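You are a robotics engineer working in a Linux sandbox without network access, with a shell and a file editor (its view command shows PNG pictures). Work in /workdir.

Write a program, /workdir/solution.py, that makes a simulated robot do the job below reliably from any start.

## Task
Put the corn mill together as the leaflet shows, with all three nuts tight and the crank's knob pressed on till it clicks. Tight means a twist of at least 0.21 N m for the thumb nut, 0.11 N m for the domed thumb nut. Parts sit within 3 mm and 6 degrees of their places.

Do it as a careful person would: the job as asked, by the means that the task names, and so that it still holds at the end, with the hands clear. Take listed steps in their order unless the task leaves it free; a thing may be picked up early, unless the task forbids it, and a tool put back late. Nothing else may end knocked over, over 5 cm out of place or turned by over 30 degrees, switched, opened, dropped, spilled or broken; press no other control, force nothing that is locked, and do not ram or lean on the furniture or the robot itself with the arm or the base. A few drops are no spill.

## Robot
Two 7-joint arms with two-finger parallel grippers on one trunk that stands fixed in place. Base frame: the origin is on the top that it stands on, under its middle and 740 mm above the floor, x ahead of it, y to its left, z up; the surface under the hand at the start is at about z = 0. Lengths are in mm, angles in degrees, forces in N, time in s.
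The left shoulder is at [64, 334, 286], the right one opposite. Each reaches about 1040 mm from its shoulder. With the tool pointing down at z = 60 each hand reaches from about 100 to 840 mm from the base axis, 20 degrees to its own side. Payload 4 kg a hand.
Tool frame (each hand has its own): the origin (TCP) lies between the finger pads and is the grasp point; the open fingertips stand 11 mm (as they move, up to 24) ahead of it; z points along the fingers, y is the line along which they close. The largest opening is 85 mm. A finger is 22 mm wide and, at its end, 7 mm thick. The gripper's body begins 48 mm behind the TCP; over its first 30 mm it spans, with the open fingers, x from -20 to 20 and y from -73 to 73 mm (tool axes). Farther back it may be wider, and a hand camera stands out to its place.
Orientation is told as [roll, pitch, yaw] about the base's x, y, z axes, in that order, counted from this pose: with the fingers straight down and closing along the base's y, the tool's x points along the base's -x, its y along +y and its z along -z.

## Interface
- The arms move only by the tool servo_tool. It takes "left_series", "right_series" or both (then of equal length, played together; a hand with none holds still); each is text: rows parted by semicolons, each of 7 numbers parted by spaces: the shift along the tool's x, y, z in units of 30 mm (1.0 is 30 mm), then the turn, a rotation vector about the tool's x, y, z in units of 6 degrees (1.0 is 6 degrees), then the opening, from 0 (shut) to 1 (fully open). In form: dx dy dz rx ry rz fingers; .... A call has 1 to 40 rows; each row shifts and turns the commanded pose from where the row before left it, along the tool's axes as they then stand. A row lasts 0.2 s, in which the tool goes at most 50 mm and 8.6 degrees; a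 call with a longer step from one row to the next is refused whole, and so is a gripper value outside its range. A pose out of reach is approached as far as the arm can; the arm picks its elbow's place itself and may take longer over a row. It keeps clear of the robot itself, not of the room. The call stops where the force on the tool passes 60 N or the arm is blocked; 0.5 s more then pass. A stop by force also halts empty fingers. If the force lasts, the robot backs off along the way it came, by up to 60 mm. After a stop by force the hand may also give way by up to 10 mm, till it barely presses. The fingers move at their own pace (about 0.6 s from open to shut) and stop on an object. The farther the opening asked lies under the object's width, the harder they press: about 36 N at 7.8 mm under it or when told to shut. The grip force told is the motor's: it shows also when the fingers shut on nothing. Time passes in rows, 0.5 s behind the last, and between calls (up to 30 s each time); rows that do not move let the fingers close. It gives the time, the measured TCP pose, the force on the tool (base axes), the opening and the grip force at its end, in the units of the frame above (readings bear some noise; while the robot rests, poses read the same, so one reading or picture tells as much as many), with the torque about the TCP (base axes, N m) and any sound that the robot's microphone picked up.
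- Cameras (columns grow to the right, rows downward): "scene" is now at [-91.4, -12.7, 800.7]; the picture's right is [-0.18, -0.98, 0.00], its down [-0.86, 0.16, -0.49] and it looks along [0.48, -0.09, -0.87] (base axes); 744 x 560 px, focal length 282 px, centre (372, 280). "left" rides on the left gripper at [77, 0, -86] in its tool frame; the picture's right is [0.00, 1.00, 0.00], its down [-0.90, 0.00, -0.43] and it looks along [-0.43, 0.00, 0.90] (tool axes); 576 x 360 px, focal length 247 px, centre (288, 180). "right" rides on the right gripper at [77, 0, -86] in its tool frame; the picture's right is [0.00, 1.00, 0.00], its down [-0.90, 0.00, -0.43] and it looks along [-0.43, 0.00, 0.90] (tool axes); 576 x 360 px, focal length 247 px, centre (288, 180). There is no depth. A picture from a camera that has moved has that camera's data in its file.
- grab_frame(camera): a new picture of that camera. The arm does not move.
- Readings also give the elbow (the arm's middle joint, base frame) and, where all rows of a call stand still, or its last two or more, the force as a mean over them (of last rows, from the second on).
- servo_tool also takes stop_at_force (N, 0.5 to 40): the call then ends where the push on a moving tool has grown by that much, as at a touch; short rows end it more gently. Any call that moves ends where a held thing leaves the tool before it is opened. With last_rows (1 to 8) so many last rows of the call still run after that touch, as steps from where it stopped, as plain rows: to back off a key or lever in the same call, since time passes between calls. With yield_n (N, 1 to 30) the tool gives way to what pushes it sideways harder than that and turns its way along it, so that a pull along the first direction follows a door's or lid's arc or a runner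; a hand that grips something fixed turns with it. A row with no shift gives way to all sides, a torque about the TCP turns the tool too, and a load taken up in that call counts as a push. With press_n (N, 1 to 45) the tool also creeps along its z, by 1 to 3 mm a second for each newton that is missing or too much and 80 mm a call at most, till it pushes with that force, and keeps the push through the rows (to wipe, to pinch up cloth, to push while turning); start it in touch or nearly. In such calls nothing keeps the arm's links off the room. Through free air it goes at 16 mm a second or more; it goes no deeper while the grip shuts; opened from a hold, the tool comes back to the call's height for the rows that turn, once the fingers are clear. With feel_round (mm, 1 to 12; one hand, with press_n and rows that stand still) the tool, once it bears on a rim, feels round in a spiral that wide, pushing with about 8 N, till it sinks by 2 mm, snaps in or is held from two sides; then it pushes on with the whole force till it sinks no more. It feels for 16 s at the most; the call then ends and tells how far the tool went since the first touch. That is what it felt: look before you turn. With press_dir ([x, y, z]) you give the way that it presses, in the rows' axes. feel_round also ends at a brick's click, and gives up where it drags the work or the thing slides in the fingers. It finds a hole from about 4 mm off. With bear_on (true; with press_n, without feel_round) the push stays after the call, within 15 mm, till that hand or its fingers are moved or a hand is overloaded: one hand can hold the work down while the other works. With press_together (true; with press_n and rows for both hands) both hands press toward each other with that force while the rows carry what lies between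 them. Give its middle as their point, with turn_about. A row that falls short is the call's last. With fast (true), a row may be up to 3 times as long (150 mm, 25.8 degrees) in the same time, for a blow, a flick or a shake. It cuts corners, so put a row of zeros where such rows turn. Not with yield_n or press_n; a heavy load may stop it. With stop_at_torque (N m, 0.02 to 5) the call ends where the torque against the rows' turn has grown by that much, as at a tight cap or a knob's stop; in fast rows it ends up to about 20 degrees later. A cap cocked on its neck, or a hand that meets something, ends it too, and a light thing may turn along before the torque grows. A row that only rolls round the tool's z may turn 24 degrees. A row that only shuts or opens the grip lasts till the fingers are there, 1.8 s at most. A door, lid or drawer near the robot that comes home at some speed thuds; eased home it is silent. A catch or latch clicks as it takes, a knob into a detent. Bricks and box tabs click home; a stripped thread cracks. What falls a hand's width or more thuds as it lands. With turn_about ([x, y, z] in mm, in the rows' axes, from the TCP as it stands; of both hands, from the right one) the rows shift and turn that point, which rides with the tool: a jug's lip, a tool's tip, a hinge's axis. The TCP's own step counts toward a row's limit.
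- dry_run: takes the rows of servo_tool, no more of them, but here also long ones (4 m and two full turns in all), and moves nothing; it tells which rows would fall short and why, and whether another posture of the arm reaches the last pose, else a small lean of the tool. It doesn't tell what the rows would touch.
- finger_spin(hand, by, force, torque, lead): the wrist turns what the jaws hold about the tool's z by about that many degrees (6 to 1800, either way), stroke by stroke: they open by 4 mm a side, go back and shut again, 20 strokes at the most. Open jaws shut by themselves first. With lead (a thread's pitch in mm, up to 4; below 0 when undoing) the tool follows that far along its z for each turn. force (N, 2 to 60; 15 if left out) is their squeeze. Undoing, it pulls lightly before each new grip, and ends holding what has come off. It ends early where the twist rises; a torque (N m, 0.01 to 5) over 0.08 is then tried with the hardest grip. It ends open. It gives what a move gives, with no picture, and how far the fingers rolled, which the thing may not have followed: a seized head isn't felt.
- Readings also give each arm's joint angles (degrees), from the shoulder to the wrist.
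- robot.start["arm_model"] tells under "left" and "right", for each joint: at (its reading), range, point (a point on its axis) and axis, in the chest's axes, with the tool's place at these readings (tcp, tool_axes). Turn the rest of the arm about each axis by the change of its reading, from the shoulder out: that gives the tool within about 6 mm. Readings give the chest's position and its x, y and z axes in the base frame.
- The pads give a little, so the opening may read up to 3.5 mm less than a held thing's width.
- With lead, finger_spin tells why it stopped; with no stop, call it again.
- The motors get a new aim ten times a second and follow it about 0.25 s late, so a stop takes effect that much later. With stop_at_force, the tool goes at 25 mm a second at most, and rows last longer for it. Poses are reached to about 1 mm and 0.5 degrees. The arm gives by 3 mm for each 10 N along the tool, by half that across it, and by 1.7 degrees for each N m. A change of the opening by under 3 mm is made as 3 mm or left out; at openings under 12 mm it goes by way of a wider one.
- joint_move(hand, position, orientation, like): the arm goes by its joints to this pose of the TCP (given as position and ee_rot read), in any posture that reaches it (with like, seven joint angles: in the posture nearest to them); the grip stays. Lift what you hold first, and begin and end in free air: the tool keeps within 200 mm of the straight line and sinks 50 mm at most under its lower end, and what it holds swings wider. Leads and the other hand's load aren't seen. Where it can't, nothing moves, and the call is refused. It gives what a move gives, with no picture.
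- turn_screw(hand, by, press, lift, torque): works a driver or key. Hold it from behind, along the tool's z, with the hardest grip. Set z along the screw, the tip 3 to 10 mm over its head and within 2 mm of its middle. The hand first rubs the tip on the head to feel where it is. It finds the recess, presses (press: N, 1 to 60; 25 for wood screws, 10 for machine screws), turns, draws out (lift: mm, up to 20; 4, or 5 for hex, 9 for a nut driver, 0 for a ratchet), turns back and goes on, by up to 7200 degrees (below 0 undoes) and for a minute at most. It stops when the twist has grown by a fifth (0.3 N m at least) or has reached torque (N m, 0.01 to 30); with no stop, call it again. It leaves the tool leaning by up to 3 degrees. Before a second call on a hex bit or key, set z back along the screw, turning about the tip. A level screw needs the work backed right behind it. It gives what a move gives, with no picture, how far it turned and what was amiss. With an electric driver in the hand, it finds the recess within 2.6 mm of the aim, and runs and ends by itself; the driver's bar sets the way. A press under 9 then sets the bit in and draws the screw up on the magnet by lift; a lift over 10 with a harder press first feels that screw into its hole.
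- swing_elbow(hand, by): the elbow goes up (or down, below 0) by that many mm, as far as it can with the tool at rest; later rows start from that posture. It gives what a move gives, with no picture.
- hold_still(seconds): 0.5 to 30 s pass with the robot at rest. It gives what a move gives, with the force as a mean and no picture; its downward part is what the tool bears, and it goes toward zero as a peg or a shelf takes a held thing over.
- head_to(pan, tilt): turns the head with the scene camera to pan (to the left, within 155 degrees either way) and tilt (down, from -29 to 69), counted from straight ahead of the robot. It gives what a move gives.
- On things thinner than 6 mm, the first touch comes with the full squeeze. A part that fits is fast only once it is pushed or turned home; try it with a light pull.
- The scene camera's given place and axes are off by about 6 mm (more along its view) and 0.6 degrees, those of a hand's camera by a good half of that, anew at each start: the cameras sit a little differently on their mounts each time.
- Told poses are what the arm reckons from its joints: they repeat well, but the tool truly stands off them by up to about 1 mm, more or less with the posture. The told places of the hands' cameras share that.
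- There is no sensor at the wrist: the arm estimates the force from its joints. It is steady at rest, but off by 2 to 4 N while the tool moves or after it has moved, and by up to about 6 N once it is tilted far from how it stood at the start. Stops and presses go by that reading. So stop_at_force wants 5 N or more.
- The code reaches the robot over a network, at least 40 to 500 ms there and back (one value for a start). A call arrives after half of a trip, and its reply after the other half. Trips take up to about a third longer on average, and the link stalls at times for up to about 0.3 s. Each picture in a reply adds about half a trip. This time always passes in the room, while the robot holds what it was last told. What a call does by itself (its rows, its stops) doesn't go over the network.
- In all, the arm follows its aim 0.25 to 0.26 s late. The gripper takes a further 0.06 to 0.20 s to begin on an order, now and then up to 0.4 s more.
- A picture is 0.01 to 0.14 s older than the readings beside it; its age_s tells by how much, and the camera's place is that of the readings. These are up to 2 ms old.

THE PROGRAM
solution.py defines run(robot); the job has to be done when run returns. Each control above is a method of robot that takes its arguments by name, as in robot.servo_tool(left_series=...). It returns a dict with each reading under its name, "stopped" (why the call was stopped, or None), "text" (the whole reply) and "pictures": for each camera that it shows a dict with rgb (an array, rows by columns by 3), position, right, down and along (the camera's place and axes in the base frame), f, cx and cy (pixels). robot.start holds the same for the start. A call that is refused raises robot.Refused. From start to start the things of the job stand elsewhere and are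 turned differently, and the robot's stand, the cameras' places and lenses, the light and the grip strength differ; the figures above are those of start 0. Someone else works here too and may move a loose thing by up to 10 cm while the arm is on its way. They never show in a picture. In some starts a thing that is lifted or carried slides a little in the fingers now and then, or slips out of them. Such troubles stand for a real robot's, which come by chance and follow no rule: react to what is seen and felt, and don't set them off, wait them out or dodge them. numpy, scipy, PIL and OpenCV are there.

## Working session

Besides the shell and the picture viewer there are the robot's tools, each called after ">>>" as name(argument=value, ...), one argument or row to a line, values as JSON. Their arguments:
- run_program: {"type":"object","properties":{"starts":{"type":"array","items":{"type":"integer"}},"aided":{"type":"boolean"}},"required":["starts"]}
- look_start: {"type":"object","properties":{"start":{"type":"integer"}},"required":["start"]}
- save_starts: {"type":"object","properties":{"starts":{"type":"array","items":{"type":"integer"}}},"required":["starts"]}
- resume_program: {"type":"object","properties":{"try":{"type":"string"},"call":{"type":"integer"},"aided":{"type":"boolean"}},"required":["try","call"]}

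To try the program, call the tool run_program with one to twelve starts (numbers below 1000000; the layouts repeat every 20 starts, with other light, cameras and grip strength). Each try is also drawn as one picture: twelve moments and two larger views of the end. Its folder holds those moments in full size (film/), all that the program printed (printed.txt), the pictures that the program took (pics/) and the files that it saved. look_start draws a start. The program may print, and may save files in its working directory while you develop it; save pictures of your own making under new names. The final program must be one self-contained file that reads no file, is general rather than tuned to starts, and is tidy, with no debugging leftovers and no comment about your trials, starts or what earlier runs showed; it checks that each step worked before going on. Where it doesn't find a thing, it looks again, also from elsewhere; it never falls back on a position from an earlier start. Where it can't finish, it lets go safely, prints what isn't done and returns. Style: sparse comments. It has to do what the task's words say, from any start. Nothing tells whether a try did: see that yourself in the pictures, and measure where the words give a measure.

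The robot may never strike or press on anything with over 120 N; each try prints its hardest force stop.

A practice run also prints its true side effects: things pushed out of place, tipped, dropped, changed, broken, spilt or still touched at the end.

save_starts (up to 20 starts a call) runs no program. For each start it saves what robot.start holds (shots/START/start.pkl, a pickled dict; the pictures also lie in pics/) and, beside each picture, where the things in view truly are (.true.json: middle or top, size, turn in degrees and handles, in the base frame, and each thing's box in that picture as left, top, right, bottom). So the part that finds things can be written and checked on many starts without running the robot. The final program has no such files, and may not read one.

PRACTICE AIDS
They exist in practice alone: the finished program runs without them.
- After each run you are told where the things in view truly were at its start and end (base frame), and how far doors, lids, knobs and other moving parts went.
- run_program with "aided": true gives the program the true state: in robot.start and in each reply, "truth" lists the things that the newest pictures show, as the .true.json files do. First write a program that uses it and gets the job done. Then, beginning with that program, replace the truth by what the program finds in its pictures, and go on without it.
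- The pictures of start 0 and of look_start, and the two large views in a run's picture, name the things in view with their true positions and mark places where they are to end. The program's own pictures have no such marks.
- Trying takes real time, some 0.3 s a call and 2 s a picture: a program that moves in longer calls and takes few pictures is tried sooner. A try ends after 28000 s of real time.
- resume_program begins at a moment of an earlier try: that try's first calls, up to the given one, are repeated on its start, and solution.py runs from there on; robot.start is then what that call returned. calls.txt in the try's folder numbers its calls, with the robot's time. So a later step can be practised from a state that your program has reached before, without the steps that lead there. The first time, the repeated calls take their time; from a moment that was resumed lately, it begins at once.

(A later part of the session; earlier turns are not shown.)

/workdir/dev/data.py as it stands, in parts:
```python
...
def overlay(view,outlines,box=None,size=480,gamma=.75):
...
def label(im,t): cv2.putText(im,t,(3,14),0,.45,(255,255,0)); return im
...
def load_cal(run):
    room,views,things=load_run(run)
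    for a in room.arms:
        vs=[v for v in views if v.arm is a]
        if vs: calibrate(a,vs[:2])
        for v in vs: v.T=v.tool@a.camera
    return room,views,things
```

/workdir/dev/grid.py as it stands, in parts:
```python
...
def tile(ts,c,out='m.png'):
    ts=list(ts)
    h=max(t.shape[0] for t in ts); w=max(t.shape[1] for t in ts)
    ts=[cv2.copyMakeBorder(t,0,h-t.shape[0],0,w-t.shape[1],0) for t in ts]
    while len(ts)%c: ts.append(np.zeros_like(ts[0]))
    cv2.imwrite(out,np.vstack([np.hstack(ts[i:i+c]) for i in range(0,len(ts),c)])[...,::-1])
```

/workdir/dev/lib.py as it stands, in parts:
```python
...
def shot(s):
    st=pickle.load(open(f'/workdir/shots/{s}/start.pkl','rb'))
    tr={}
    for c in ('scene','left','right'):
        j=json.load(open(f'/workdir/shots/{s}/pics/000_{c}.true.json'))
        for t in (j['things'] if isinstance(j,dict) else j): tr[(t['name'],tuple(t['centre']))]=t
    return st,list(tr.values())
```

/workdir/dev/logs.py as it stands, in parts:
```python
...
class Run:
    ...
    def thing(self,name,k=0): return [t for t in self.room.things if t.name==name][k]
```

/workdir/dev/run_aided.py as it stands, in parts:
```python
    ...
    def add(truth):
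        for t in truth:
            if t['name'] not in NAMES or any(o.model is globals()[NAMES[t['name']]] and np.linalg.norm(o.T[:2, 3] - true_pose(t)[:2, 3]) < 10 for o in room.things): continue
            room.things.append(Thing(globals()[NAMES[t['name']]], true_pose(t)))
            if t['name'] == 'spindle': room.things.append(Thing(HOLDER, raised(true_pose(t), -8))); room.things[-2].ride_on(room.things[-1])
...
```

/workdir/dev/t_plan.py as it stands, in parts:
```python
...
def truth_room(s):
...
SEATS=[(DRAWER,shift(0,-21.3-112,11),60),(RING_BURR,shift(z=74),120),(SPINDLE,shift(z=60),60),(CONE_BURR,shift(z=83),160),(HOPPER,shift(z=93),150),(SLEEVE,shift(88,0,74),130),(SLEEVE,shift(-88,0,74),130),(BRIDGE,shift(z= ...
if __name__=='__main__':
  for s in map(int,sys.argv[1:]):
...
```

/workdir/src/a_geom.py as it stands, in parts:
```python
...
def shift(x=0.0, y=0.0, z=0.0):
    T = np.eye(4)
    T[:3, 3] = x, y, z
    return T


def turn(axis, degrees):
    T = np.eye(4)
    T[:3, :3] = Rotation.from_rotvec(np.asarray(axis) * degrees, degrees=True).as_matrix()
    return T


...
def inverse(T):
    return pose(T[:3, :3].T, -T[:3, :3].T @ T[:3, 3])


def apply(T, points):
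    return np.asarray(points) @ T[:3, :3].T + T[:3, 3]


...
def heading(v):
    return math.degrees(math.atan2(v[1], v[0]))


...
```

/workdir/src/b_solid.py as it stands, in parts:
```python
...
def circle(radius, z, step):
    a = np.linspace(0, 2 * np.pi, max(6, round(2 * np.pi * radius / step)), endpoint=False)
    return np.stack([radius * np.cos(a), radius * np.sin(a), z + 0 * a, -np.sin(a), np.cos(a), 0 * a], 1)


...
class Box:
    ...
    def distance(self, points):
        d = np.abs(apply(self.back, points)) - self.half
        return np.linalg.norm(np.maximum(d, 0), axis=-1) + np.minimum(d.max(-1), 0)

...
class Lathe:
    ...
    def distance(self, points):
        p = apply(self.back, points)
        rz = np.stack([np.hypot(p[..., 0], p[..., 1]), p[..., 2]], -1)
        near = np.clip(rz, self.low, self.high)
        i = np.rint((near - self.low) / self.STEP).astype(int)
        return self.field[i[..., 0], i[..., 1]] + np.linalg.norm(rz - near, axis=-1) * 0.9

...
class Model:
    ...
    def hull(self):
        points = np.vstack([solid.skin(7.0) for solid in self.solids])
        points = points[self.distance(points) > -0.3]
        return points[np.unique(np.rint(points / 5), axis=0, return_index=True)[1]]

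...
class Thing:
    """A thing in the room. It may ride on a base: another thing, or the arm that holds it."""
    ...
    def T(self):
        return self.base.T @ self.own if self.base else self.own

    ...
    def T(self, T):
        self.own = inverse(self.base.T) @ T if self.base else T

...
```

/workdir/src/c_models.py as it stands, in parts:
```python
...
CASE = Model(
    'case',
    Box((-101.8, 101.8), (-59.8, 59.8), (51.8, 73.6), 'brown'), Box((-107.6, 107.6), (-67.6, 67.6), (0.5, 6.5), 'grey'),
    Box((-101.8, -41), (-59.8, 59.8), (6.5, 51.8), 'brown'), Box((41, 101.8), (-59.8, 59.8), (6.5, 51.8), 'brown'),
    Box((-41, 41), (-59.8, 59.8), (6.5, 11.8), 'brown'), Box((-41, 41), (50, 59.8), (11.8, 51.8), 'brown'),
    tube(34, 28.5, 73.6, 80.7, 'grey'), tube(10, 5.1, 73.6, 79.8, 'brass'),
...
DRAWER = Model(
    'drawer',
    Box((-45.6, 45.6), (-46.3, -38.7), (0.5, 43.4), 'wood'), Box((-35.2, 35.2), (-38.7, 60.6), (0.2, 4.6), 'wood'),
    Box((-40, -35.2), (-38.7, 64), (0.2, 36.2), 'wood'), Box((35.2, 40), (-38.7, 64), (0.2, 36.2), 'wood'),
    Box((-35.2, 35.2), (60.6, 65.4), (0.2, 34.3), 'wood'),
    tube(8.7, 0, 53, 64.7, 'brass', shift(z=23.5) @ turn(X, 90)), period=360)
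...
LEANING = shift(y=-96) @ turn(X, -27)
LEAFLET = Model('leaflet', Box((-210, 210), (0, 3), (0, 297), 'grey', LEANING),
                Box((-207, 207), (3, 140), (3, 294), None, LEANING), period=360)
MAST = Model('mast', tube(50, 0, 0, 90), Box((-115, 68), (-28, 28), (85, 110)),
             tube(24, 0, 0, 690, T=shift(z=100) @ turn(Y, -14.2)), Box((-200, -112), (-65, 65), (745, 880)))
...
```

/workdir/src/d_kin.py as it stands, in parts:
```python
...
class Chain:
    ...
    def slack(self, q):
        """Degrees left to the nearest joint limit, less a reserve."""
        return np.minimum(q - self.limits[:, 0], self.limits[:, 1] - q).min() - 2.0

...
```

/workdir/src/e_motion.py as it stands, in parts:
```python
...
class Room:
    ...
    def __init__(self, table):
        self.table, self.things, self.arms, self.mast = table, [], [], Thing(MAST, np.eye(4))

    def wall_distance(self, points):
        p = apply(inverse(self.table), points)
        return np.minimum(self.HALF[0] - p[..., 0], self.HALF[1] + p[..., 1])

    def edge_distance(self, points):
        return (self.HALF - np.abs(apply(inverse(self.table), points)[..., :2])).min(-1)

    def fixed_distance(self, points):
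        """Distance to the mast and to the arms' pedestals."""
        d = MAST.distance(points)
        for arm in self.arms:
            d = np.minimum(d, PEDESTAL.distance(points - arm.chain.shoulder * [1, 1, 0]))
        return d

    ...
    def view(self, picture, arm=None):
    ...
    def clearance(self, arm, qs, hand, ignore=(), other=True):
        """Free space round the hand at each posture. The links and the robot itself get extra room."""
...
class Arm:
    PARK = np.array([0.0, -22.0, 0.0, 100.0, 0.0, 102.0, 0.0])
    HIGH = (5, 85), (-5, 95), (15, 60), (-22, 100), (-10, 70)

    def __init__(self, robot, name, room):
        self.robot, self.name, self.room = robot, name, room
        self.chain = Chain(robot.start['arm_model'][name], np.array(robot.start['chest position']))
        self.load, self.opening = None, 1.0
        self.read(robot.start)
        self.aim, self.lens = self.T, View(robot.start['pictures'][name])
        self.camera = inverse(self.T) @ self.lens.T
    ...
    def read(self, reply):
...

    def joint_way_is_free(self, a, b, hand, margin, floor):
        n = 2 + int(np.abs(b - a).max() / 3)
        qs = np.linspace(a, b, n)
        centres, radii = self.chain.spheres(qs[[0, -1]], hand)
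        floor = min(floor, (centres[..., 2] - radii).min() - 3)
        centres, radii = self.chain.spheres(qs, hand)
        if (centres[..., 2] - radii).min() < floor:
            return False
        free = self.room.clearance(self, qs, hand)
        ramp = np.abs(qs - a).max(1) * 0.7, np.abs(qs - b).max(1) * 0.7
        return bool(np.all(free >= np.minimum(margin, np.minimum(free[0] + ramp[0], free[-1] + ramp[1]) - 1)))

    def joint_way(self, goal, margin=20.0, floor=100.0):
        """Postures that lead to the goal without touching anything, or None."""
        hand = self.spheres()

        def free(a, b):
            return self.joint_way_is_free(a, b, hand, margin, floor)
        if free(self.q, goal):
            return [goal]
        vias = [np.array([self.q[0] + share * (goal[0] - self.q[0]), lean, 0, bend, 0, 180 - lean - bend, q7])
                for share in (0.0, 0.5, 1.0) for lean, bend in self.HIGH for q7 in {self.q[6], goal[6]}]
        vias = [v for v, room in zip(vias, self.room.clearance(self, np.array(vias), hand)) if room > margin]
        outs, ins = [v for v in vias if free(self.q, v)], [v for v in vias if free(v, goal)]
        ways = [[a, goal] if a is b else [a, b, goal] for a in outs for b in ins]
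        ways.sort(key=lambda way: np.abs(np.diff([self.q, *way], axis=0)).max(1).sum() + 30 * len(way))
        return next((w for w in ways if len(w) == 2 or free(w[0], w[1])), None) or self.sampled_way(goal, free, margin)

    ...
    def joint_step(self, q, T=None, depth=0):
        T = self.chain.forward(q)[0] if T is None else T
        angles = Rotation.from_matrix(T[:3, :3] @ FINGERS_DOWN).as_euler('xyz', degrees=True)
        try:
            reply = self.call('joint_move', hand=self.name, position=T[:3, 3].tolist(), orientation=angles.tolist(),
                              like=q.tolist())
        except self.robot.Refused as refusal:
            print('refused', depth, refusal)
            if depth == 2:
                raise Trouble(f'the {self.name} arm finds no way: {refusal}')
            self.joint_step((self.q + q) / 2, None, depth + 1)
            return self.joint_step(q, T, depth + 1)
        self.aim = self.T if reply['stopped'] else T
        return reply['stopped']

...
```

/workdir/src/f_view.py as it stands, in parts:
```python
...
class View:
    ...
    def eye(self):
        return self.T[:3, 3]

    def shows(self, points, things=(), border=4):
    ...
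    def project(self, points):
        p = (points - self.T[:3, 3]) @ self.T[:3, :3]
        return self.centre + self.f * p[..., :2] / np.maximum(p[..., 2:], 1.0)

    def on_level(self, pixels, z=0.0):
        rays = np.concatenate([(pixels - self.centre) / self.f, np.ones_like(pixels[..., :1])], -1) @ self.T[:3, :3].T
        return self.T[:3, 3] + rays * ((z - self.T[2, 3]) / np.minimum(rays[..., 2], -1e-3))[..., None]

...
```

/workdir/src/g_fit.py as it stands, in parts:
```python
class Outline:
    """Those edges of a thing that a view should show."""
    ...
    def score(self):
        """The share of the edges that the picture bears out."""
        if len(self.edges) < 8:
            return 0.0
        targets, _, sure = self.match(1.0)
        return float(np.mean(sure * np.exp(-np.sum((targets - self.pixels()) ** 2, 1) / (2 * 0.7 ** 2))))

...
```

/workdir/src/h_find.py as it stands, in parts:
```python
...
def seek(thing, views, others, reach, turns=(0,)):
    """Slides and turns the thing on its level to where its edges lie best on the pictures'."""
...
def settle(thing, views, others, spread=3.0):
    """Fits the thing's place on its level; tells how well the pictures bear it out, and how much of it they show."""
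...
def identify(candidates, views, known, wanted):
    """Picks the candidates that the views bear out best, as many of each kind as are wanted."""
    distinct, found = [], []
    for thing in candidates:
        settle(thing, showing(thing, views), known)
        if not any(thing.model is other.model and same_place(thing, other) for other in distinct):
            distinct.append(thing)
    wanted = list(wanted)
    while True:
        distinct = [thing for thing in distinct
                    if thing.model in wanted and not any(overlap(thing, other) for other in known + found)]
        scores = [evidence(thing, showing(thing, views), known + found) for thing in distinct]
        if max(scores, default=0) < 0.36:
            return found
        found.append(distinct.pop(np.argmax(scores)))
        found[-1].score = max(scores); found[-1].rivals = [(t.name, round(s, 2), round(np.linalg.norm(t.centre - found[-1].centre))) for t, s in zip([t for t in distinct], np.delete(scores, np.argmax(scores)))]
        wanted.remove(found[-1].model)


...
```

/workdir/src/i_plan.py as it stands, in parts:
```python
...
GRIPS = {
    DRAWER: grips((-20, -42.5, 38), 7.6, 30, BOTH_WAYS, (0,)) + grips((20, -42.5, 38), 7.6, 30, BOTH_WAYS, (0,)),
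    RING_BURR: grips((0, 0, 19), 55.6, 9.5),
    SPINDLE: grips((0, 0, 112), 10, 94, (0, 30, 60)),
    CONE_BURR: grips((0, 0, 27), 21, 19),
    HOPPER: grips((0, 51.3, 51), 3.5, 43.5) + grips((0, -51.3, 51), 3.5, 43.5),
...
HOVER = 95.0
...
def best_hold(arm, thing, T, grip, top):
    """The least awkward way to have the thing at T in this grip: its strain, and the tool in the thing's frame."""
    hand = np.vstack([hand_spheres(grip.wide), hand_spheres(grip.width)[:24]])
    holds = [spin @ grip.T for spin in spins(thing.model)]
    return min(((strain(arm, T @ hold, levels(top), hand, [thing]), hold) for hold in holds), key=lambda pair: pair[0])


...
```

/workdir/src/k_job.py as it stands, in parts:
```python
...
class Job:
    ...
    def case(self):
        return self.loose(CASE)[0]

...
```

View /workdir/start0/pics/000_scene.png

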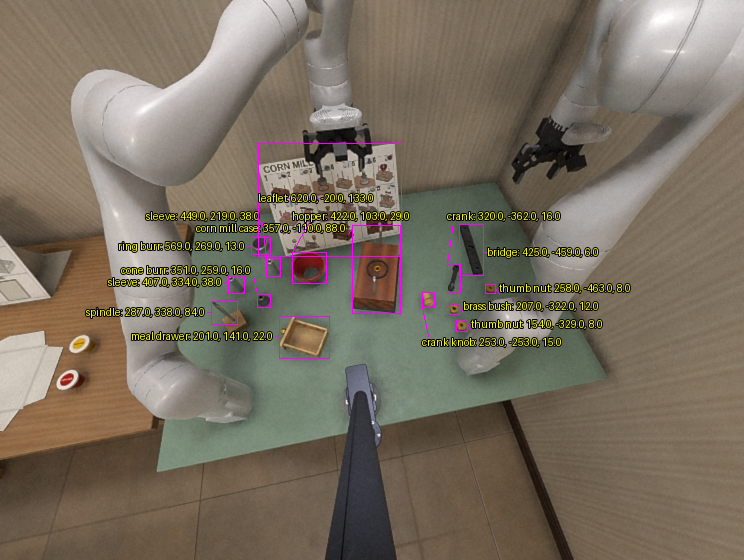

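```bash
cd /workdir; export OMP_NUM_THREADS=1 OPENBLAS_NUM_THREADS=1
python - <<'E'
s=open('src/e_motion.py').read()
s=s.replace("            print('refused', depth, refusal)\n","")
s=s.replace("HIGH = (5, 85), (-5, 95), (15, 60), (-22, 100), (-10, 70)","HIGH = (5, 85), (-5, 95), (15, 60), (-22, 100), (-10, 80)")
s=s.replace("vias = [v for v, room in zip(vias, self.room.clearance(self, np.array(vias), hand)) if room > margin]",
"vias = [v for v, room in zip(vias, self.room.clearance(self, np.array(vias), hand))\n                if room > margin and self.chain.slack(v) > 0]")
open('src/e_motion.py','w').write(s)
E
cat dev/lib.py; cat > dev/t_dr.py <<'E'
exec(open('dev/t_plan.py').read().split("if __name__")[0])
print(truth_room(0)[1][0].chain.limits)
for s in range(20):
    room,arms=truth_room(s); case=[t for t in room.things if t.model is CASE][0]
    d=[t for t in room.things if t.model is DRAWER]
    if not d: print(s,'no drawer'); continue
    d=d[0]; out=case.T@shift(0,-135.3,14.5)
    r=[]
    for g in GRIPS[DRAWER]:
        r.append(' '.join('%s %.0f/%.0f'%(a.name[0],best_hold(a,d,d.T,g,HOVER)[0],best_hold(a,d,out,g,60)[0]) for a in arms))
    path=np.vstack([apply(case.T@shift(0,y,14.5),DRAWER.hull) for y in (-135,-80,-22)])
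    near=[(t.name,round(t.distance(path).min())) for t in room.things if t not in (case,d) and t.distance(path).min()<15]
    print(s,case.T[:2,3].round(),round(heading(case.T[:,0])),'dr',d.T[:2,3].round(),round(heading(d.T[:,0])),' | '.join(r),near,round(room.fixed_distance(path).min()))
E
python dev/t_dr.py
```

```text
import glob,pickle,json,sys,time
import numpy as np
np.set_printoptions(precision=2,suppress=True,linewidth=170)
for f in sorted(glob.glob('/workdir/src/*.py')):
    exec(compile(open(f).read(),f,'exec'))
def shot(s):
    st=pickle.load(open(f'/workdir/shots/{s}/start.pkl','rb'))
    tr={}
    for c in ('scene','left','right'):
        j=json.load(open(f'/workdir/shots/{s}/pics/000_{c}.true.json'))
        for t in (j['things'] if isinstance(j,dict) else j): tr[(t['name'],tuple(t['centre']))]=t
    return st,list(tr.values())
[[-175.  175.]
 [-126.  126.]
 [-175.  175.]
 [   2.  145.]
 [-175.  175.]
 [-117.  117.]
 [-175.  175.]]
0 [ 357. -110.] 163 dr [201. 141.] 153 l inf/inf r 4/inf | l inf/inf r 2/inf | l inf/inf r 4/inf | l inf/inf r 2/inf [('hopper', -2)] 238
1 [333. -94.] 20 dr [241. 116.] -92 l inf/6 r 1/inf | l inf/5 r 17/4 | l 20/8 r 2/inf | l 12/6 r 16/3 [] 216
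2 [390. 111.] -88 dr [139. 195.] 173 l inf/27 r 3/1 | l inf/19 r inf/13 | l inf/15 r inf/2 | l inf/7 r inf/13 [('thumb nut', 0)] 147
3 [428.   1.] -93 dr [122.  99.] 158 l inf/10 r 4/2 | l inf/3 r 2/12 | l inf/10 r 5/3 | l inf/2 r 2/11 [('bush', 6)] 162
4 [362.  33.] -95 dr [233. 233.] -82 l inf/inf r 13/inf | l inf/18 r 13/31 | l inf/inf r 1/inf | l inf/inf r 13/inf [('hopper', -2)] 104
5 [329. -40.] -139 dr [277. 190.] -92 l inf/11 r 1/1 | l inf/10 r 16/11 | l inf/11 r 1/2 | l inf/8 r 15/11 [] 118
6 [416.  72.] -91 dr [173.  36.] -83 l inf/13 r inf/1 | l inf/6 r inf/13 | l inf/11 r inf/2 | l inf/4 r inf/12 [] 159
7 [336. -59.] -44 dr [ -33. -201.] -9 l inf/11 r inf/inf | l inf/1 r inf/inf | l inf/11 r inf/inf | l inf/1 r inf/inf [('crank', 4)] 125
8 [395.  65.] -90 dr [252. 281.] -34 l inf/inf r 10/inf | l inf/inf r 5/inf | l inf/23 r 2/13 | l inf/15 r 5/24 [('hopper', -3), ('domed nut', -4)] 137
9 [419.  74.] -103 dr [206. 137.] -83 l inf/15 r 1/1 | l inf/10 r 14/inf | l inf/12 r 2/1 | l inf/6 r 13/28 [] 172
10 [269. -94.] 171 dr [188.  93.] -125 l inf/3 r 1/1 | l inf/10 r 13/6 | l inf/4 r 2/2 | l inf/11 r 12/5 [] 168
11 [433.  -4.] -90 dr [160. 142.] 45 l 20/10 r 11/2 | l 23/3 r 2/11 | l inf/11 r 11/3 | l inf/2 r 1/10 [] 166
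12 [ 348. -176.] -81 dr [137.  30.] 158 l 7/inf r 5/inf | l 14/3 r 3/inf | l 16/inf r 5/inf | l 22/4 r 3/inf [('cone burr', -3), ('thumb nut', 1)] 83
13 [ 419. -108.] -107 dr [210.   2.] 4 l 6/8 r 9/3 | l 3/2 r 5/15 | l 6/9 r 9/4 | l 2/2 r 4/14 [] 166
14 [408. -77.] -70 dr [219. -23.] 21 l 4/inf r 13/10 | l 4/1 r 6/15 | l 4/inf r 11/22 | l 3/5 r 4/27 [('knob', -12)] 171
15 [237.  41.] -175 dr [570. 386.] 64 l 6/inf r inf/1 | l 1/inf r inf/5 | l 6/inf r inf/1 | l 1/inf r inf/5 [('ring burr', -1)] 101
16 [389.  47.] -93 dr [214. 224.] -115 l inf/13 r 6/2 | l inf/6 r 24/15 | l inf/12 r 1/2 | l inf/4 r 18/14 [('crank', -2)] 130
17 [ 421. -173.] -77 dr [261.  31.] -4 l 8/inf r 7/inf | l 2/1 r 3/inf | l 8/inf r 7/inf | l 2/1 r 2/inf [] 134
18 [403. -49.] -95 dr [191. -72.] 95 l 2/10 r 13/3 | l 15/2 r 6/12 | l 2/11 r 11/4 | l 14/2 r 4/12 [] 141
19 [385. 106.] -93 dr [266. 362.] 87 l inf/inf r inf/inf | l inf/inf r inf/inf | l inf/16 r inf/2 | l inf/9 r inf/16 [('hopper', -3)] 143
```

```bash
cd /workdir; export OMP_NUM_THREADS=1 OPENBLAS_NUM_THREADS=1
cat > dev/t_map.py <<'E'
exec(open('dev/t_plan.py').read().split("if __name__")[0])
sys.path.insert(0,'dev')
def draw(room,s,k=.38):
    im=np.full((360,500,3),255,'u1')
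    def px(p): return np.c_[250-p[:,1]*k,290-p[:,0]*k].astype(int)
    cv2.polylines(im,[px(apply(room.table,[(x,y,0) for x,y in((-400,-600),(400,-600),(400,600),(-400,600))]))],True,(0,128,0))
    for t in room.things:
        c={'grey':(90,90,90),'brass':(200,160,0),'red':(220,0,0),'wood':(220,140,80),'brown':(110,50,20),'cream':(0,0,255)}[t.model.look]
        for u,v in px(apply(t.T,t.model.hull)): cv2.circle(im,(int(u),int(v)),1,c,-1)
        if t.model is CASE: cv2.polylines(im,[px(apply(t.T,[(-46,-68,0),(46,-68,0),(46,-200,0),(-46,-200,0)]))],True,(0,200,255))
    for a in room.arms: cv2.circle(im,tuple(px(a.chain.shoulder[None])[0].tolist()),int(50*k),(0,0,0))
    m=MAST.hull[MAST.hull[:,2]<250]
    for u,v in px(m): cv2.circle(im,(int(u),int(v)),1,(0,0,120),-1)
    cv2.putText(im,str(s),(5,20),0,.7,(0,0,0)); return im
if __name__=='__main__':
    ims=[draw(truth_room(s)[0],s) for s in map(int,sys.argv[1:])]
    cv2.imwrite('m.png',np.vstack([np.hstack(ims[i:i+4]) for i in range(0,len(ims),4)])[...,::-1])
E
python dev/t_map.py $(seq 0 19)
```

```text
(no output)
```

View /workdir/m.png

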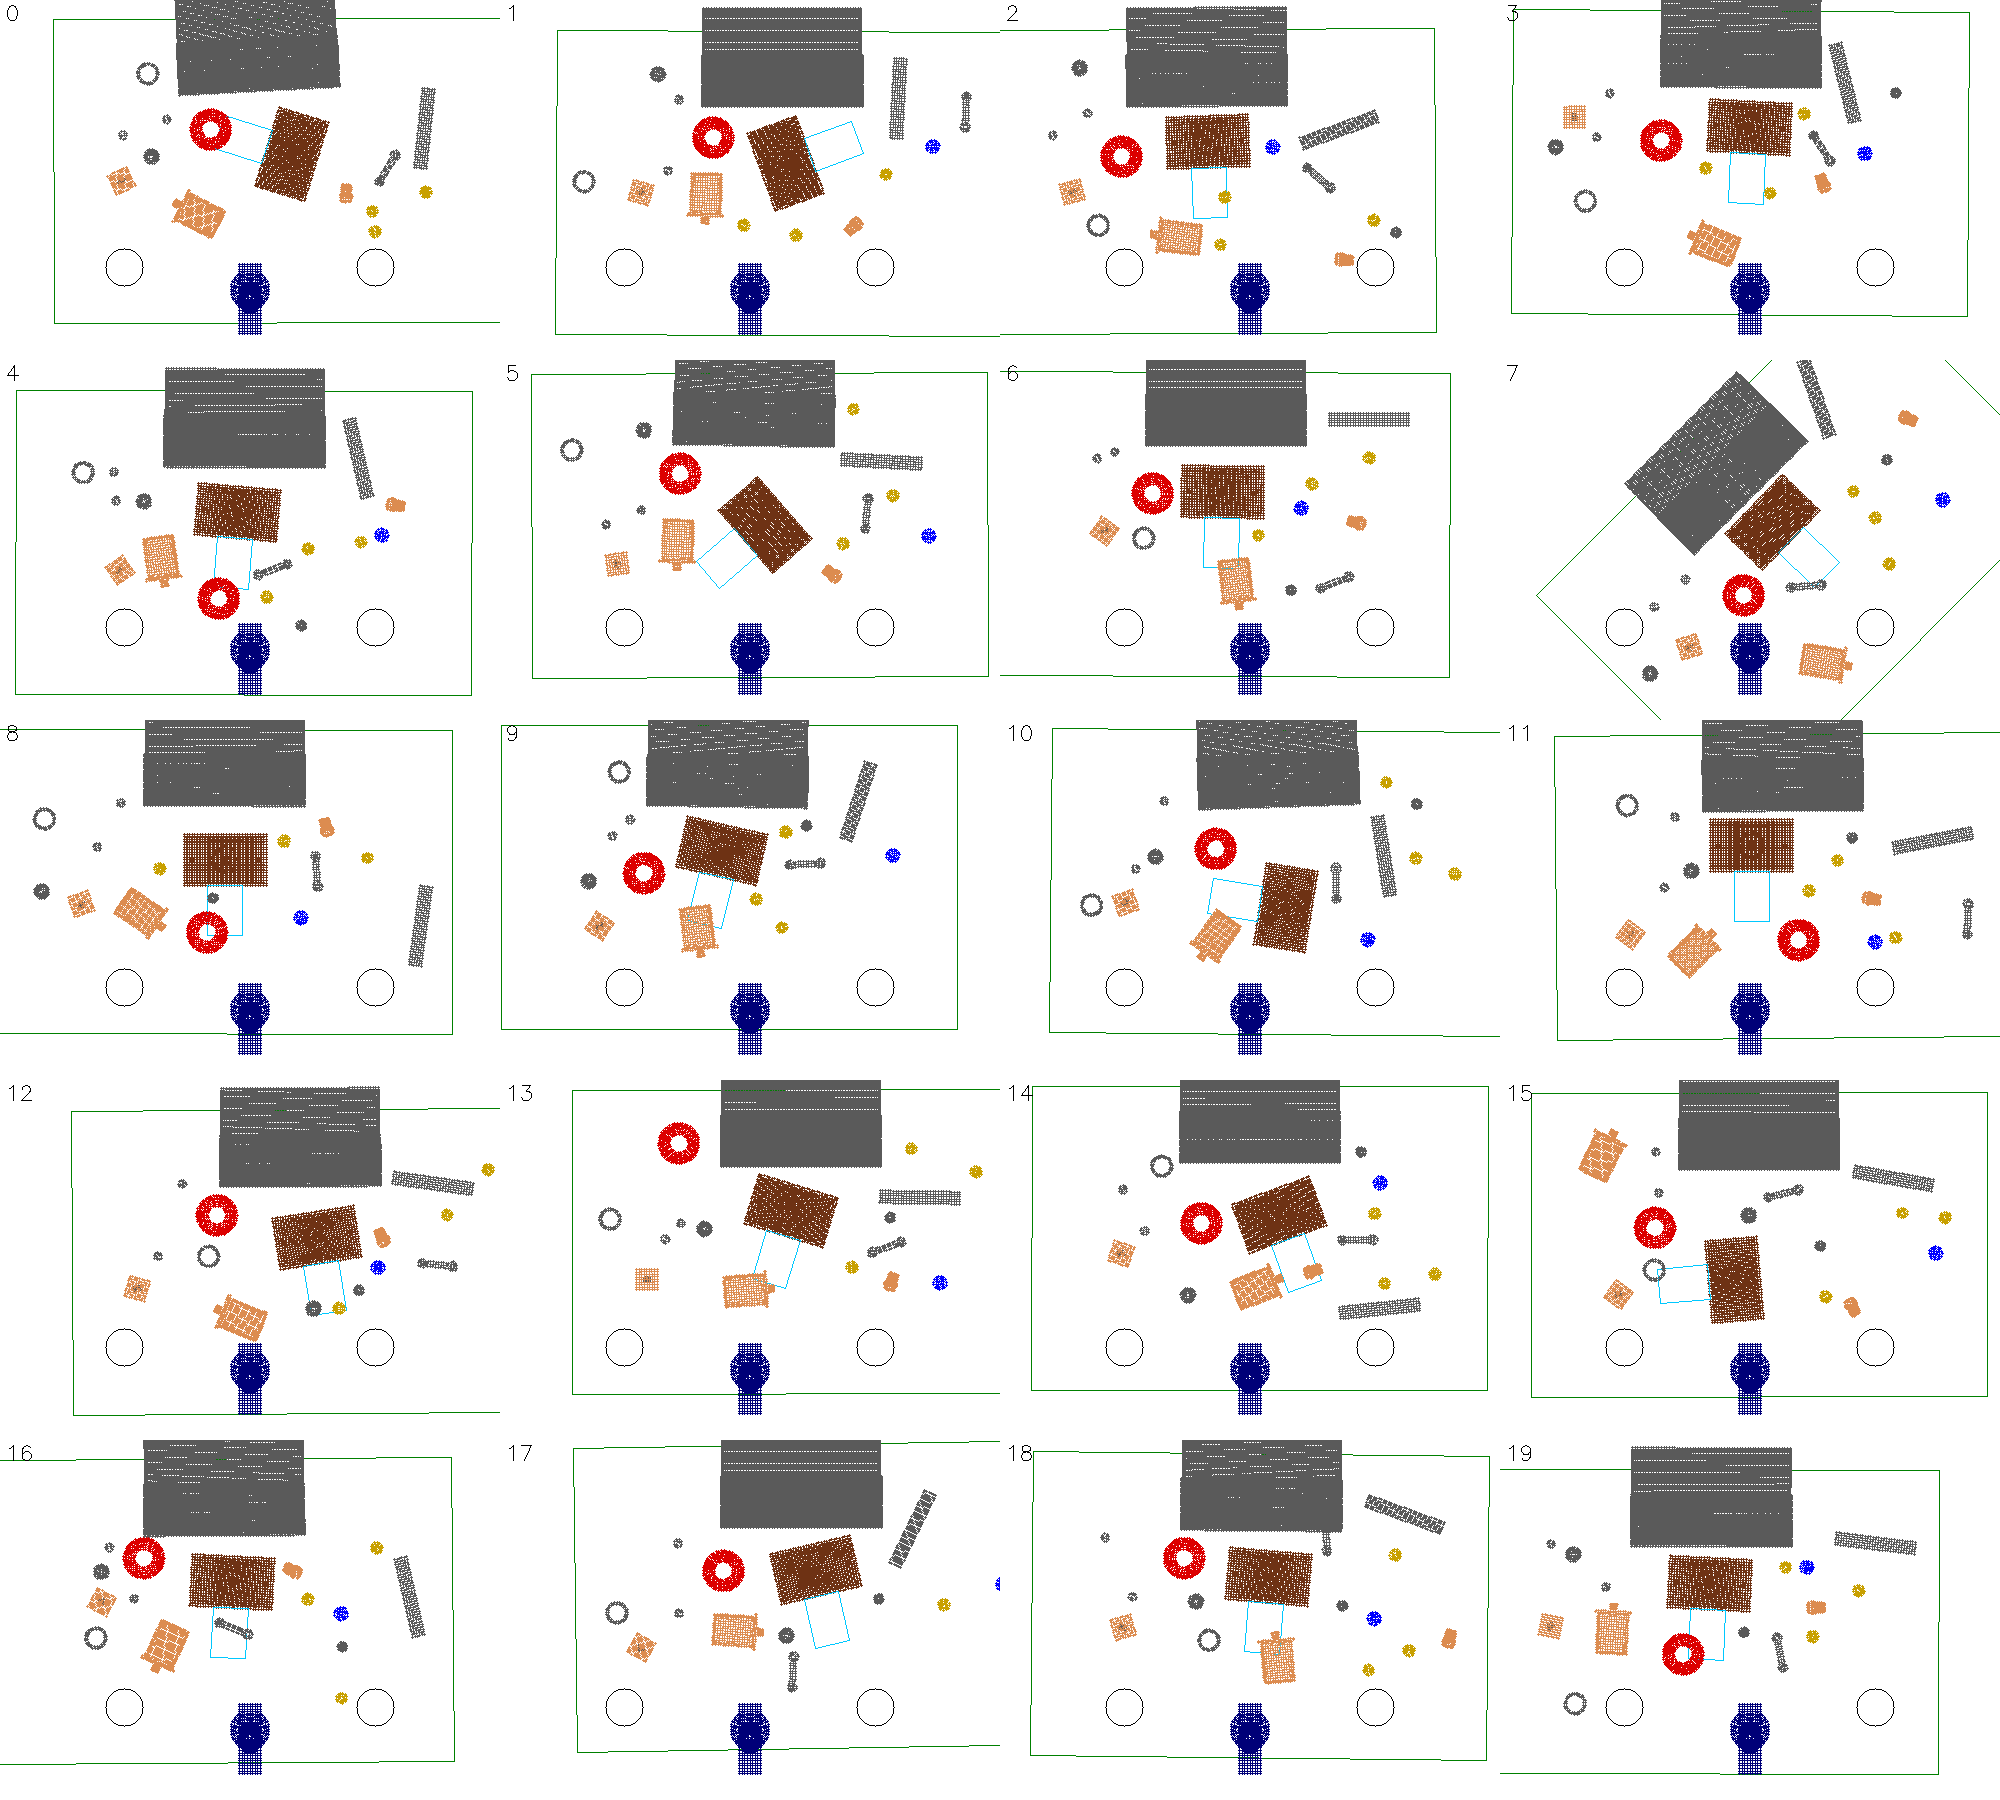

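```bash
cd /workdir; export OMP_NUM_THREADS=1 OPENBLAS_NUM_THREADS=1
python - <<'E'
s=open('src/e_motion.py').read()
s=s.replace("""        self.table, self.things, self.arms, self.mast = table, [], [], Thing(MAST, np.eye(4))
""","""        self.table, self.things, self.arms, self.mast = table, [], [], Thing(MAST, np.eye(4))
        self.floor = 290.0  # the arms travel above this, as things not yet found may be that tall

    def all(self, model):
        return [thing for thing in self.things if thing.model is model]
""")
s=s.replace("def joint_way_is_free(self, a, b, hand, margin, floor):","def joint_way_is_free(self, a, b, hand, margin):")
s=s.replace("floor = min(floor, (centres[..., 2] - radii).min() - 3)","floor = min(self.room.floor, (centres[..., 2] - radii)[:, 3:].min() - 3)")
s=s.replace("        if (centres[..., 2] - radii).min() < floor:\n","        if (centres[..., 2] - radii)[:, 3:].min() < floor:\n")
s=s.replace("def joint_way(self, goal, margin=20.0, floor=100.0):","def joint_way(self, goal, margin=20.0):")
s=s.replace("return self.joint_way_is_free(a, b, hand, margin, floor)","return self.joint_way_is_free(a, b, hand, margin)")
open('src/e_motion.py','w').write(s)
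s=open('src/h_find.py').read()
s=s.replace("""        found[-1].score = max(scores); found[-1].rivals = [(t.name, round(s, 2), round(np.linalg.norm(t.centre - found[-1].centre))) for t, s in zip([t for t in distinct], np.delete(scores, np.argmax(scores)))]
""","""        note('found', found[-1].name, max(scores), found[-1].centre, sorted([(round(s, 2), t.name, round(np.linalg.norm(t.centre - found[-1].centre))) for t, s in zip(distinct, np.delete(scores, np.argmax(scores)))])[::-1][:4])
""")
s+='''

def find_leaflet(view, room):
    """The leaflet, as the light sheet that stands on the table."""
    light = cv2.blur(view.rgb.min(2), (5, 5))
    ground = view.on_level(view.pixels())
    light = np.clip(light / np.median(light[room.edge_distance(ground) > 0]) - 1, 0, 0.5)
    free = view.shows(view.on_level(view.pixels().reshape(-1, 2), 100.0), [room.mast], border=0).reshape(light.shape)
    grid = np.array([(x, 0, z) for x in np.linspace(-230, 230, 12) for z in np.linspace(-20, 317, 9)])
    inside = (np.abs(grid[:, 0]) < 210) & (np.abs(grid[:, 2] - 148) < 148)
    weights = inside / inside.sum() - 0.6 * ~inside / (~inside).sum()
    places = apply(room.table, list(itertools.product(range(-390, 391, 15), range(-585, 586, 15), [0])))
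    best = -np.inf, None
    for yaw in heading(room.table[:, 0]) + np.arange(0, 360, 10):
        pixels = view.project(places[:, None] + apply(turn(Z, yaw) @ LEANING, grid))
        u, v = np.clip(np.rint(pixels).astype(int), 0, view.size - 1).transpose(2, 0, 1)
        scores = (light * free)[v, u] @ weights * ((view.eye - places) @ (turn(Z, yaw) @ LEANING)[:3, 1] < 0)
        best = max(best, (scores.max(), shift(*places[scores.argmax()]) @ turn(Z, yaw)), key=lambda pair: pair[0])
    leaflet = Thing(LEAFLET, best[1])
    seek(leaflet, [view], [room.mast], 30, range(-8, 9, 2))
    support_ = settle(leaflet, [view], [room.mast])
    note('leaflet', best[0], support_)
    return leaflet if support_[0] > 0.25 else None
'''
open('src/h_find.py','w').write(s)
E
cat >> dev/lib.py <<'E'
def note(*a): print(*[round(float(x),2) if isinstance(x,(float,np.floating)) else x for x in a])
E
cat > dev/t_leaf.py <<'E'
exec(open('dev/t_plan.py').read().split("if __name__")[0])
for s in range(20):
    room,arms=truth_room(s); st,tr=shot(s); t0=time.time()
    L=find_leaflet(room.view(st['pictures']['scene']),room); t=room.all(LEAFLET)[0]
    print(s,hasattr(t,'t'),L and ((inverse(t.T)@L.T)[:2,3],round(heading((inverse(t.T)@L.T)[:,0]),1)),'%.1fs'%(time.time()-t0))
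E
python dev/t_leaf.py
```

```text
leaflet 0.24 (0.7017951623475185, 0.8530805687203792)
0 True (array([ -8.26, -23.7 ]), 0.8) 4.1s
leaflet 0.24 (0.7709794927209139, 0.948936170212766)
1 True (array([8.05, 6.15]), -0.3) 2.7s
leaflet 0.22 (0.2517994206766535, 0.7429718875502008)
2 False (array([-130.44,   69.34]), -70.1) 2.5s
leaflet 0.21 (0.19271297782822877, 1.0)
3 False None 2.6s
leaflet 0.23 (0.23360774183432026, 0.9621212121212122)
4 False None 2.8s
leaflet 0.23 (0.25592602455137803, 1.0)
5 True (array([161.75,  89.14]), -96.6) 2.7s
leaflet 0.21 (0.22743877594655823, 0.6648648648648648)
6 True None 3.0s
leaflet 0.23 (0.2701603951382074, 1.0)
7 True (array([ -17.67, -103.76]), -163.5) 2.8s
leaflet 0.24 (0.7381577615673873, 0.8057553956834532)
8 False (array([0.1 , 8.91]), 0.4) 2.6s
leaflet 0.16 (0.1785512019862352, 0.06557377049180328)
9 True None 2.5s
leaflet 0.21 (0.24981839805290643, 1.0)
10 True None 2.8s
leaflet 0.24 (0.27946320563946636, 0.9736842105263158)
11 False (array([-140.77,   83.08]), -82.1) 2.7s
leaflet 0.22 (0.22898167426447483, 1.0)
12 False None 2.8s
leaflet 0.29 (0.6150602085242128, 0.764)
13 False (array([-0.31, 24.34]), -1.8) 2.6s
leaflet 0.2 (0.24008630641214784, 0.9423868312757202)
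14 False None 2.4s
leaflet 0.2 (0.6121731728342981, 0.8055555555555556)
15 False (array([-33.22,  -6.15]), -1.2) 2.8s
leaflet 0.2 (0.1760798562575889, 0.8791208791208791)
16 False None 2.8s
leaflet 0.22 (0.6286602828986181, 0.75390625)
17 True (array([-4.93, 36.08]), 1.0) 2.6s
leaflet 0.18 (0.22112392182016918, 1.0)
18 False None 2.5s
leaflet 0.24 (0.7013798419880442, 0.8679245283018868)
19 False (array([85.73,  6.1 ]), 1.8) 2.6s
```

```bash
cd /workdir; export OMP_NUM_THREADS=1 OPENBLAS_NUM_THREADS=1
cat > dev/t_leaf2.py <<'E'
exec(open('dev/t_plan.py').read().split("if __name__")[0])
ims=[]
for s in (0,2,5,7,9,17):
    room,arms=truth_room(s); st,tr=shot(s); view=room.view(st['pictures']['scene'])
    light = cv2.blur(view.rgb.min(2), (5, 5)); ground = view.on_level(view.pixels())
    light = light / np.median(light[room.edge_distance(ground) > 0])
    t=room.all(LEAFLET)[0]
    a=view.rgb.astype('u1').copy()
    for p in Outline(view,t).pixels(): cv2.circle(a,tuple(np.rint(p).astype(int).tolist()),0,(0,255,255),-1)
    b=cv2.applyColorMap(np.clip(light*100,0,255).astype('u1'),cv2.COLORMAP_JET)[...,::-1]
    ims.append(np.vstack([a[90:400,130:620],b[90:400,130:620]]))
cv2.imwrite('m.png',np.vstack([np.hstack(ims[:3]),np.hstack(ims[3:])])[...,::-1])
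E
python dev/t_leaf2.py
```

```text
(no output)
```

View /workdir/m.png

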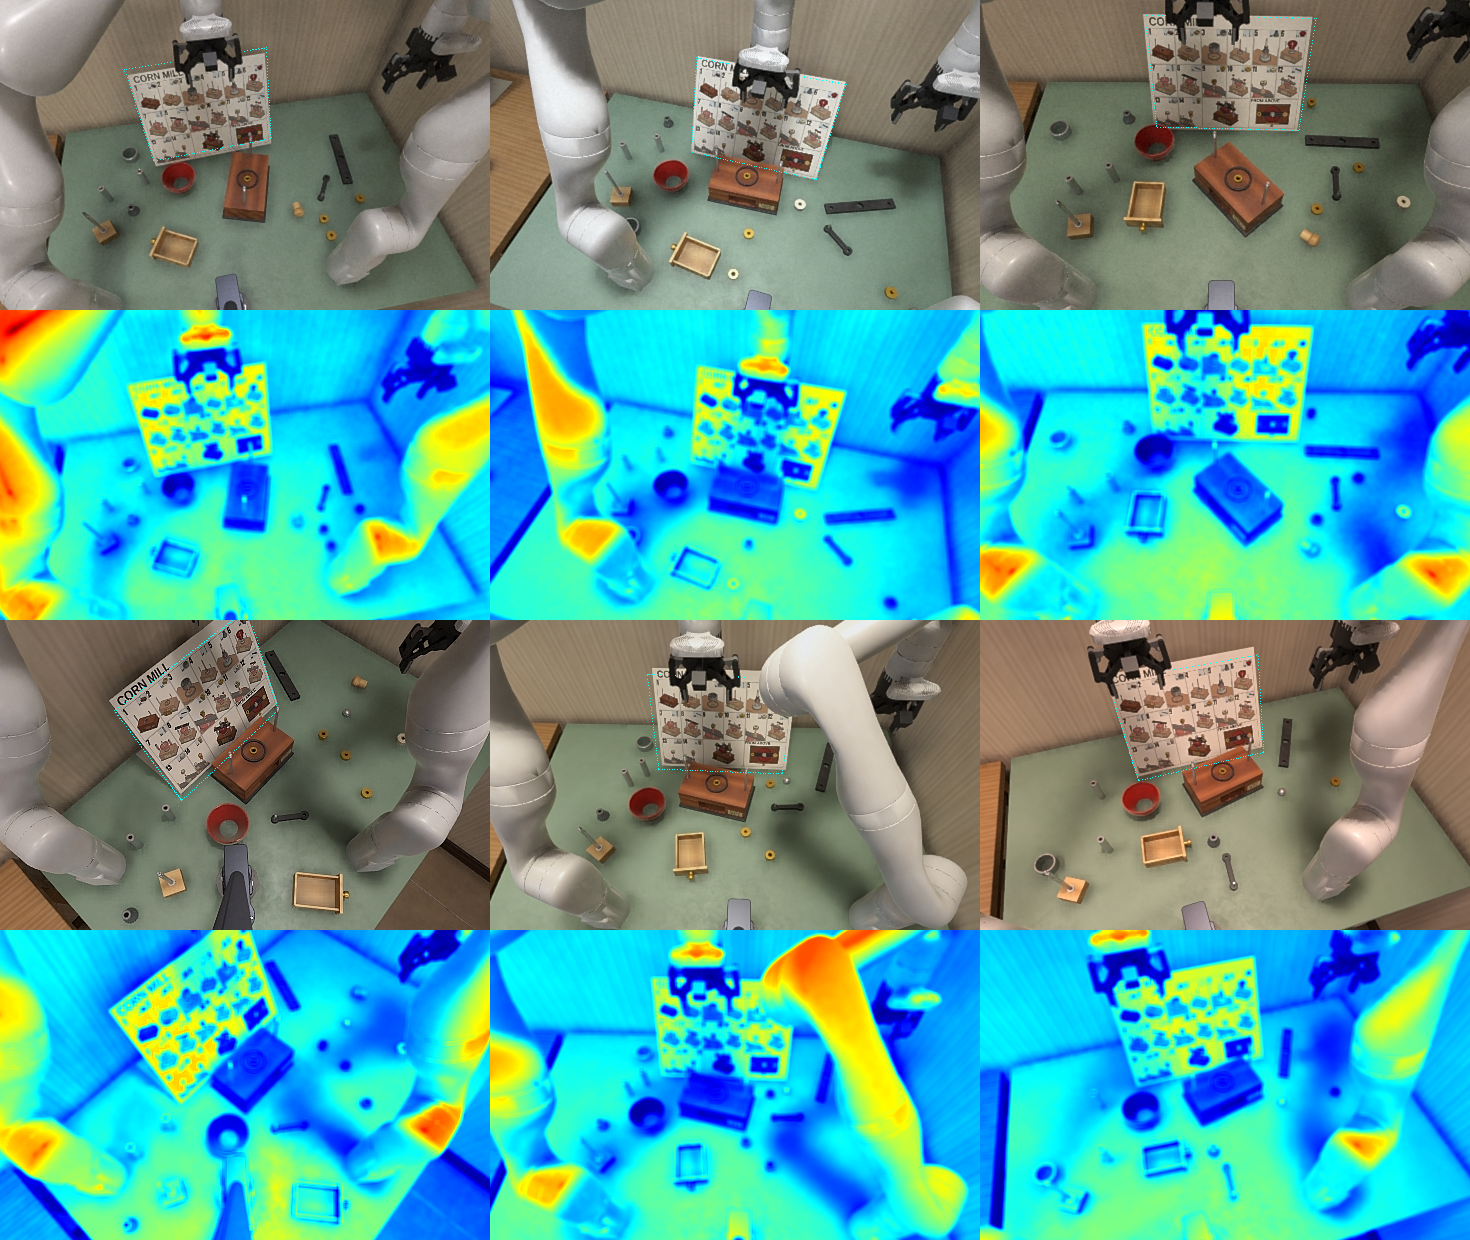

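```bash
cd /workdir; export OMP_NUM_THREADS=1 OPENBLAS_NUM_THREADS=1
cat > /tmp/a.py <<'E'
exec(open('dev/t_plan.py').read().split("if __name__")[0])
import collections
S=collections.defaultdict(set)
for s in range(20):
    st,tr=shot(s)
    for t in tr:
        if t['name']=='leaflet': print(s,{k:v for k,v in t.items() if k not in('box','name')})
        S[t['name']].add(tuple(t['size']))
for k,v in S.items(): print(k,v)
E
python /tmp/a.py
```

```text
0 {'centre': [620.0, -20.0, 133.0], 'size': [420.0, 193.0, 265.0], 'yaw': -87.0, 'tilt': 0, 'foot_top_z': [0.0, 265.0]}
1 {'centre': [579.0, -85.0, 133.0], 'size': [420.0, 193.0, 265.0], 'yaw': -90.0, 'tilt': 0, 'foot_top_z': [0.0, 265.0]}
5 {'centre': [634.0, -11.0, 133.0], 'size': [420.0, 193.0, 265.0], 'yaw': -91.0, 'tilt': 0, 'foot_top_z': [0.0, 265.0]}
6 {'centre': [634.0, 63.0, 133.0], 'size': [420.0, 193.0, 265.0], 'yaw': -90.0, 'tilt': 0, 'foot_top_z': [0.0, 265.0]}
7 {'centre': [469.0, 66.0, 133.0], 'size': [420.0, 193.0, 265.0], 'yaw': -45.0, 'tilt': 0, 'foot_top_z': [0.0, 265.0]}
9 {'centre': [631.0, 59.0, 133.0], 'size': [420.0, 193.0, 265.0], 'yaw': -91.0, 'tilt': 0, 'foot_top_z': [0.0, 265.0]}
10 {'centre': [631.0, -74.0, 133.0], 'size': [420.0, 193.0, 265.0], 'yaw': -88.0, 'tilt': 0, 'foot_top_z': [0.0, 265.0]}
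17 {'centre': [629.0, -135.0, 133.0], 'size': [420.0, 193.0, 265.0], 'yaw': -90.0, 'tilt': 0, 'foot_top_z': [0.0, 265.0]}
corn mill case {(216.0, 136.0, 176.0)}
meal drawer {(92.0, 131.0, 44.0)}
ring burr {(56.0, 56.0, 26.0)}
spindle {(18.0, 18.0, 152.0)}
cone burr {(38.0, 38.0, 32.0)}
hopper {(106.0, 106.0, 57.0)}
bridge {(210.0, 32.0, 12.0)}
brass bush {(27.0, 27.0, 24.0)}
crank {(103.0, 23.0, 32.0)}
sleeve {(20.0, 19.0, 76.0)}
thumb nut {(30.0, 30.0, 15.0)}
crank knob {(32.0, 32.0, 45.0)}
leaflet {(420.0, 193.0, 265.0)}
setting ring {(34.0, 34.0, 16.0)}
domed thumb nut {(25.0, 25.0, 19.0)}
```

```bash
cd /workdir; export OMP_NUM_THREADS=1 OPENBLAS_NUM_THREADS=1
cat > /tmp/a.py <<'E'
exec(open('dev/data.py').read())
ims=[]
for run in ('008_start7','008_start9','008_start2'):
    room,views,things=load_cal(run); L=[t for t in things if t.model is LEAFLET]
    if not L: continue
    for v in views:
        o=Outline(v,L[0])
        if o.share>.3: ims.append(label(overlay(v,[o],size=600),run+' %.2f'%o.score()))
tile(ims[:9],3)
E
cat dev/grid.py | head -12; python /tmp/a.py
```

```text
import pickle,sys,numpy as np,cv2
def rectify(pic,O,U,V,ur,vr,k):
    u,v=np.meshgrid(np.arange(ur[0],ur[1],1/k),np.arange(vr[0],vr[1],1/k))
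    P=O+u[...,None]*U+v[...,None]*V-pic['position']
    z=P@pic['along']
    mx=(pic['cx']-0.5+pic['f']*(P@pic['right'])/z).astype('f4'); my=(pic['cy']-0.5+pic['f']*(P@pic['down'])/z).astype('f4')
    return cv2.remap(pic['rgb'],mx,my,cv2.INTER_CUBIC)
def grid(im,ur,vr,k,step=10,gamma=0.6):
    im=(255*(im/255.)**gamma).astype('u1'); ov=im.copy()
    for u in range(-(-ur[0]//step)*step,ur[1],step):
        x=int(round((u-ur[0])*k)); cv2.line(ov,(x,0),(x,im.shape[0]),(255,0,0) if u%(5*step)==0 else (0,255,255))
    for v in range(-(-vr[0]//step)*step,vr[1],step):
```

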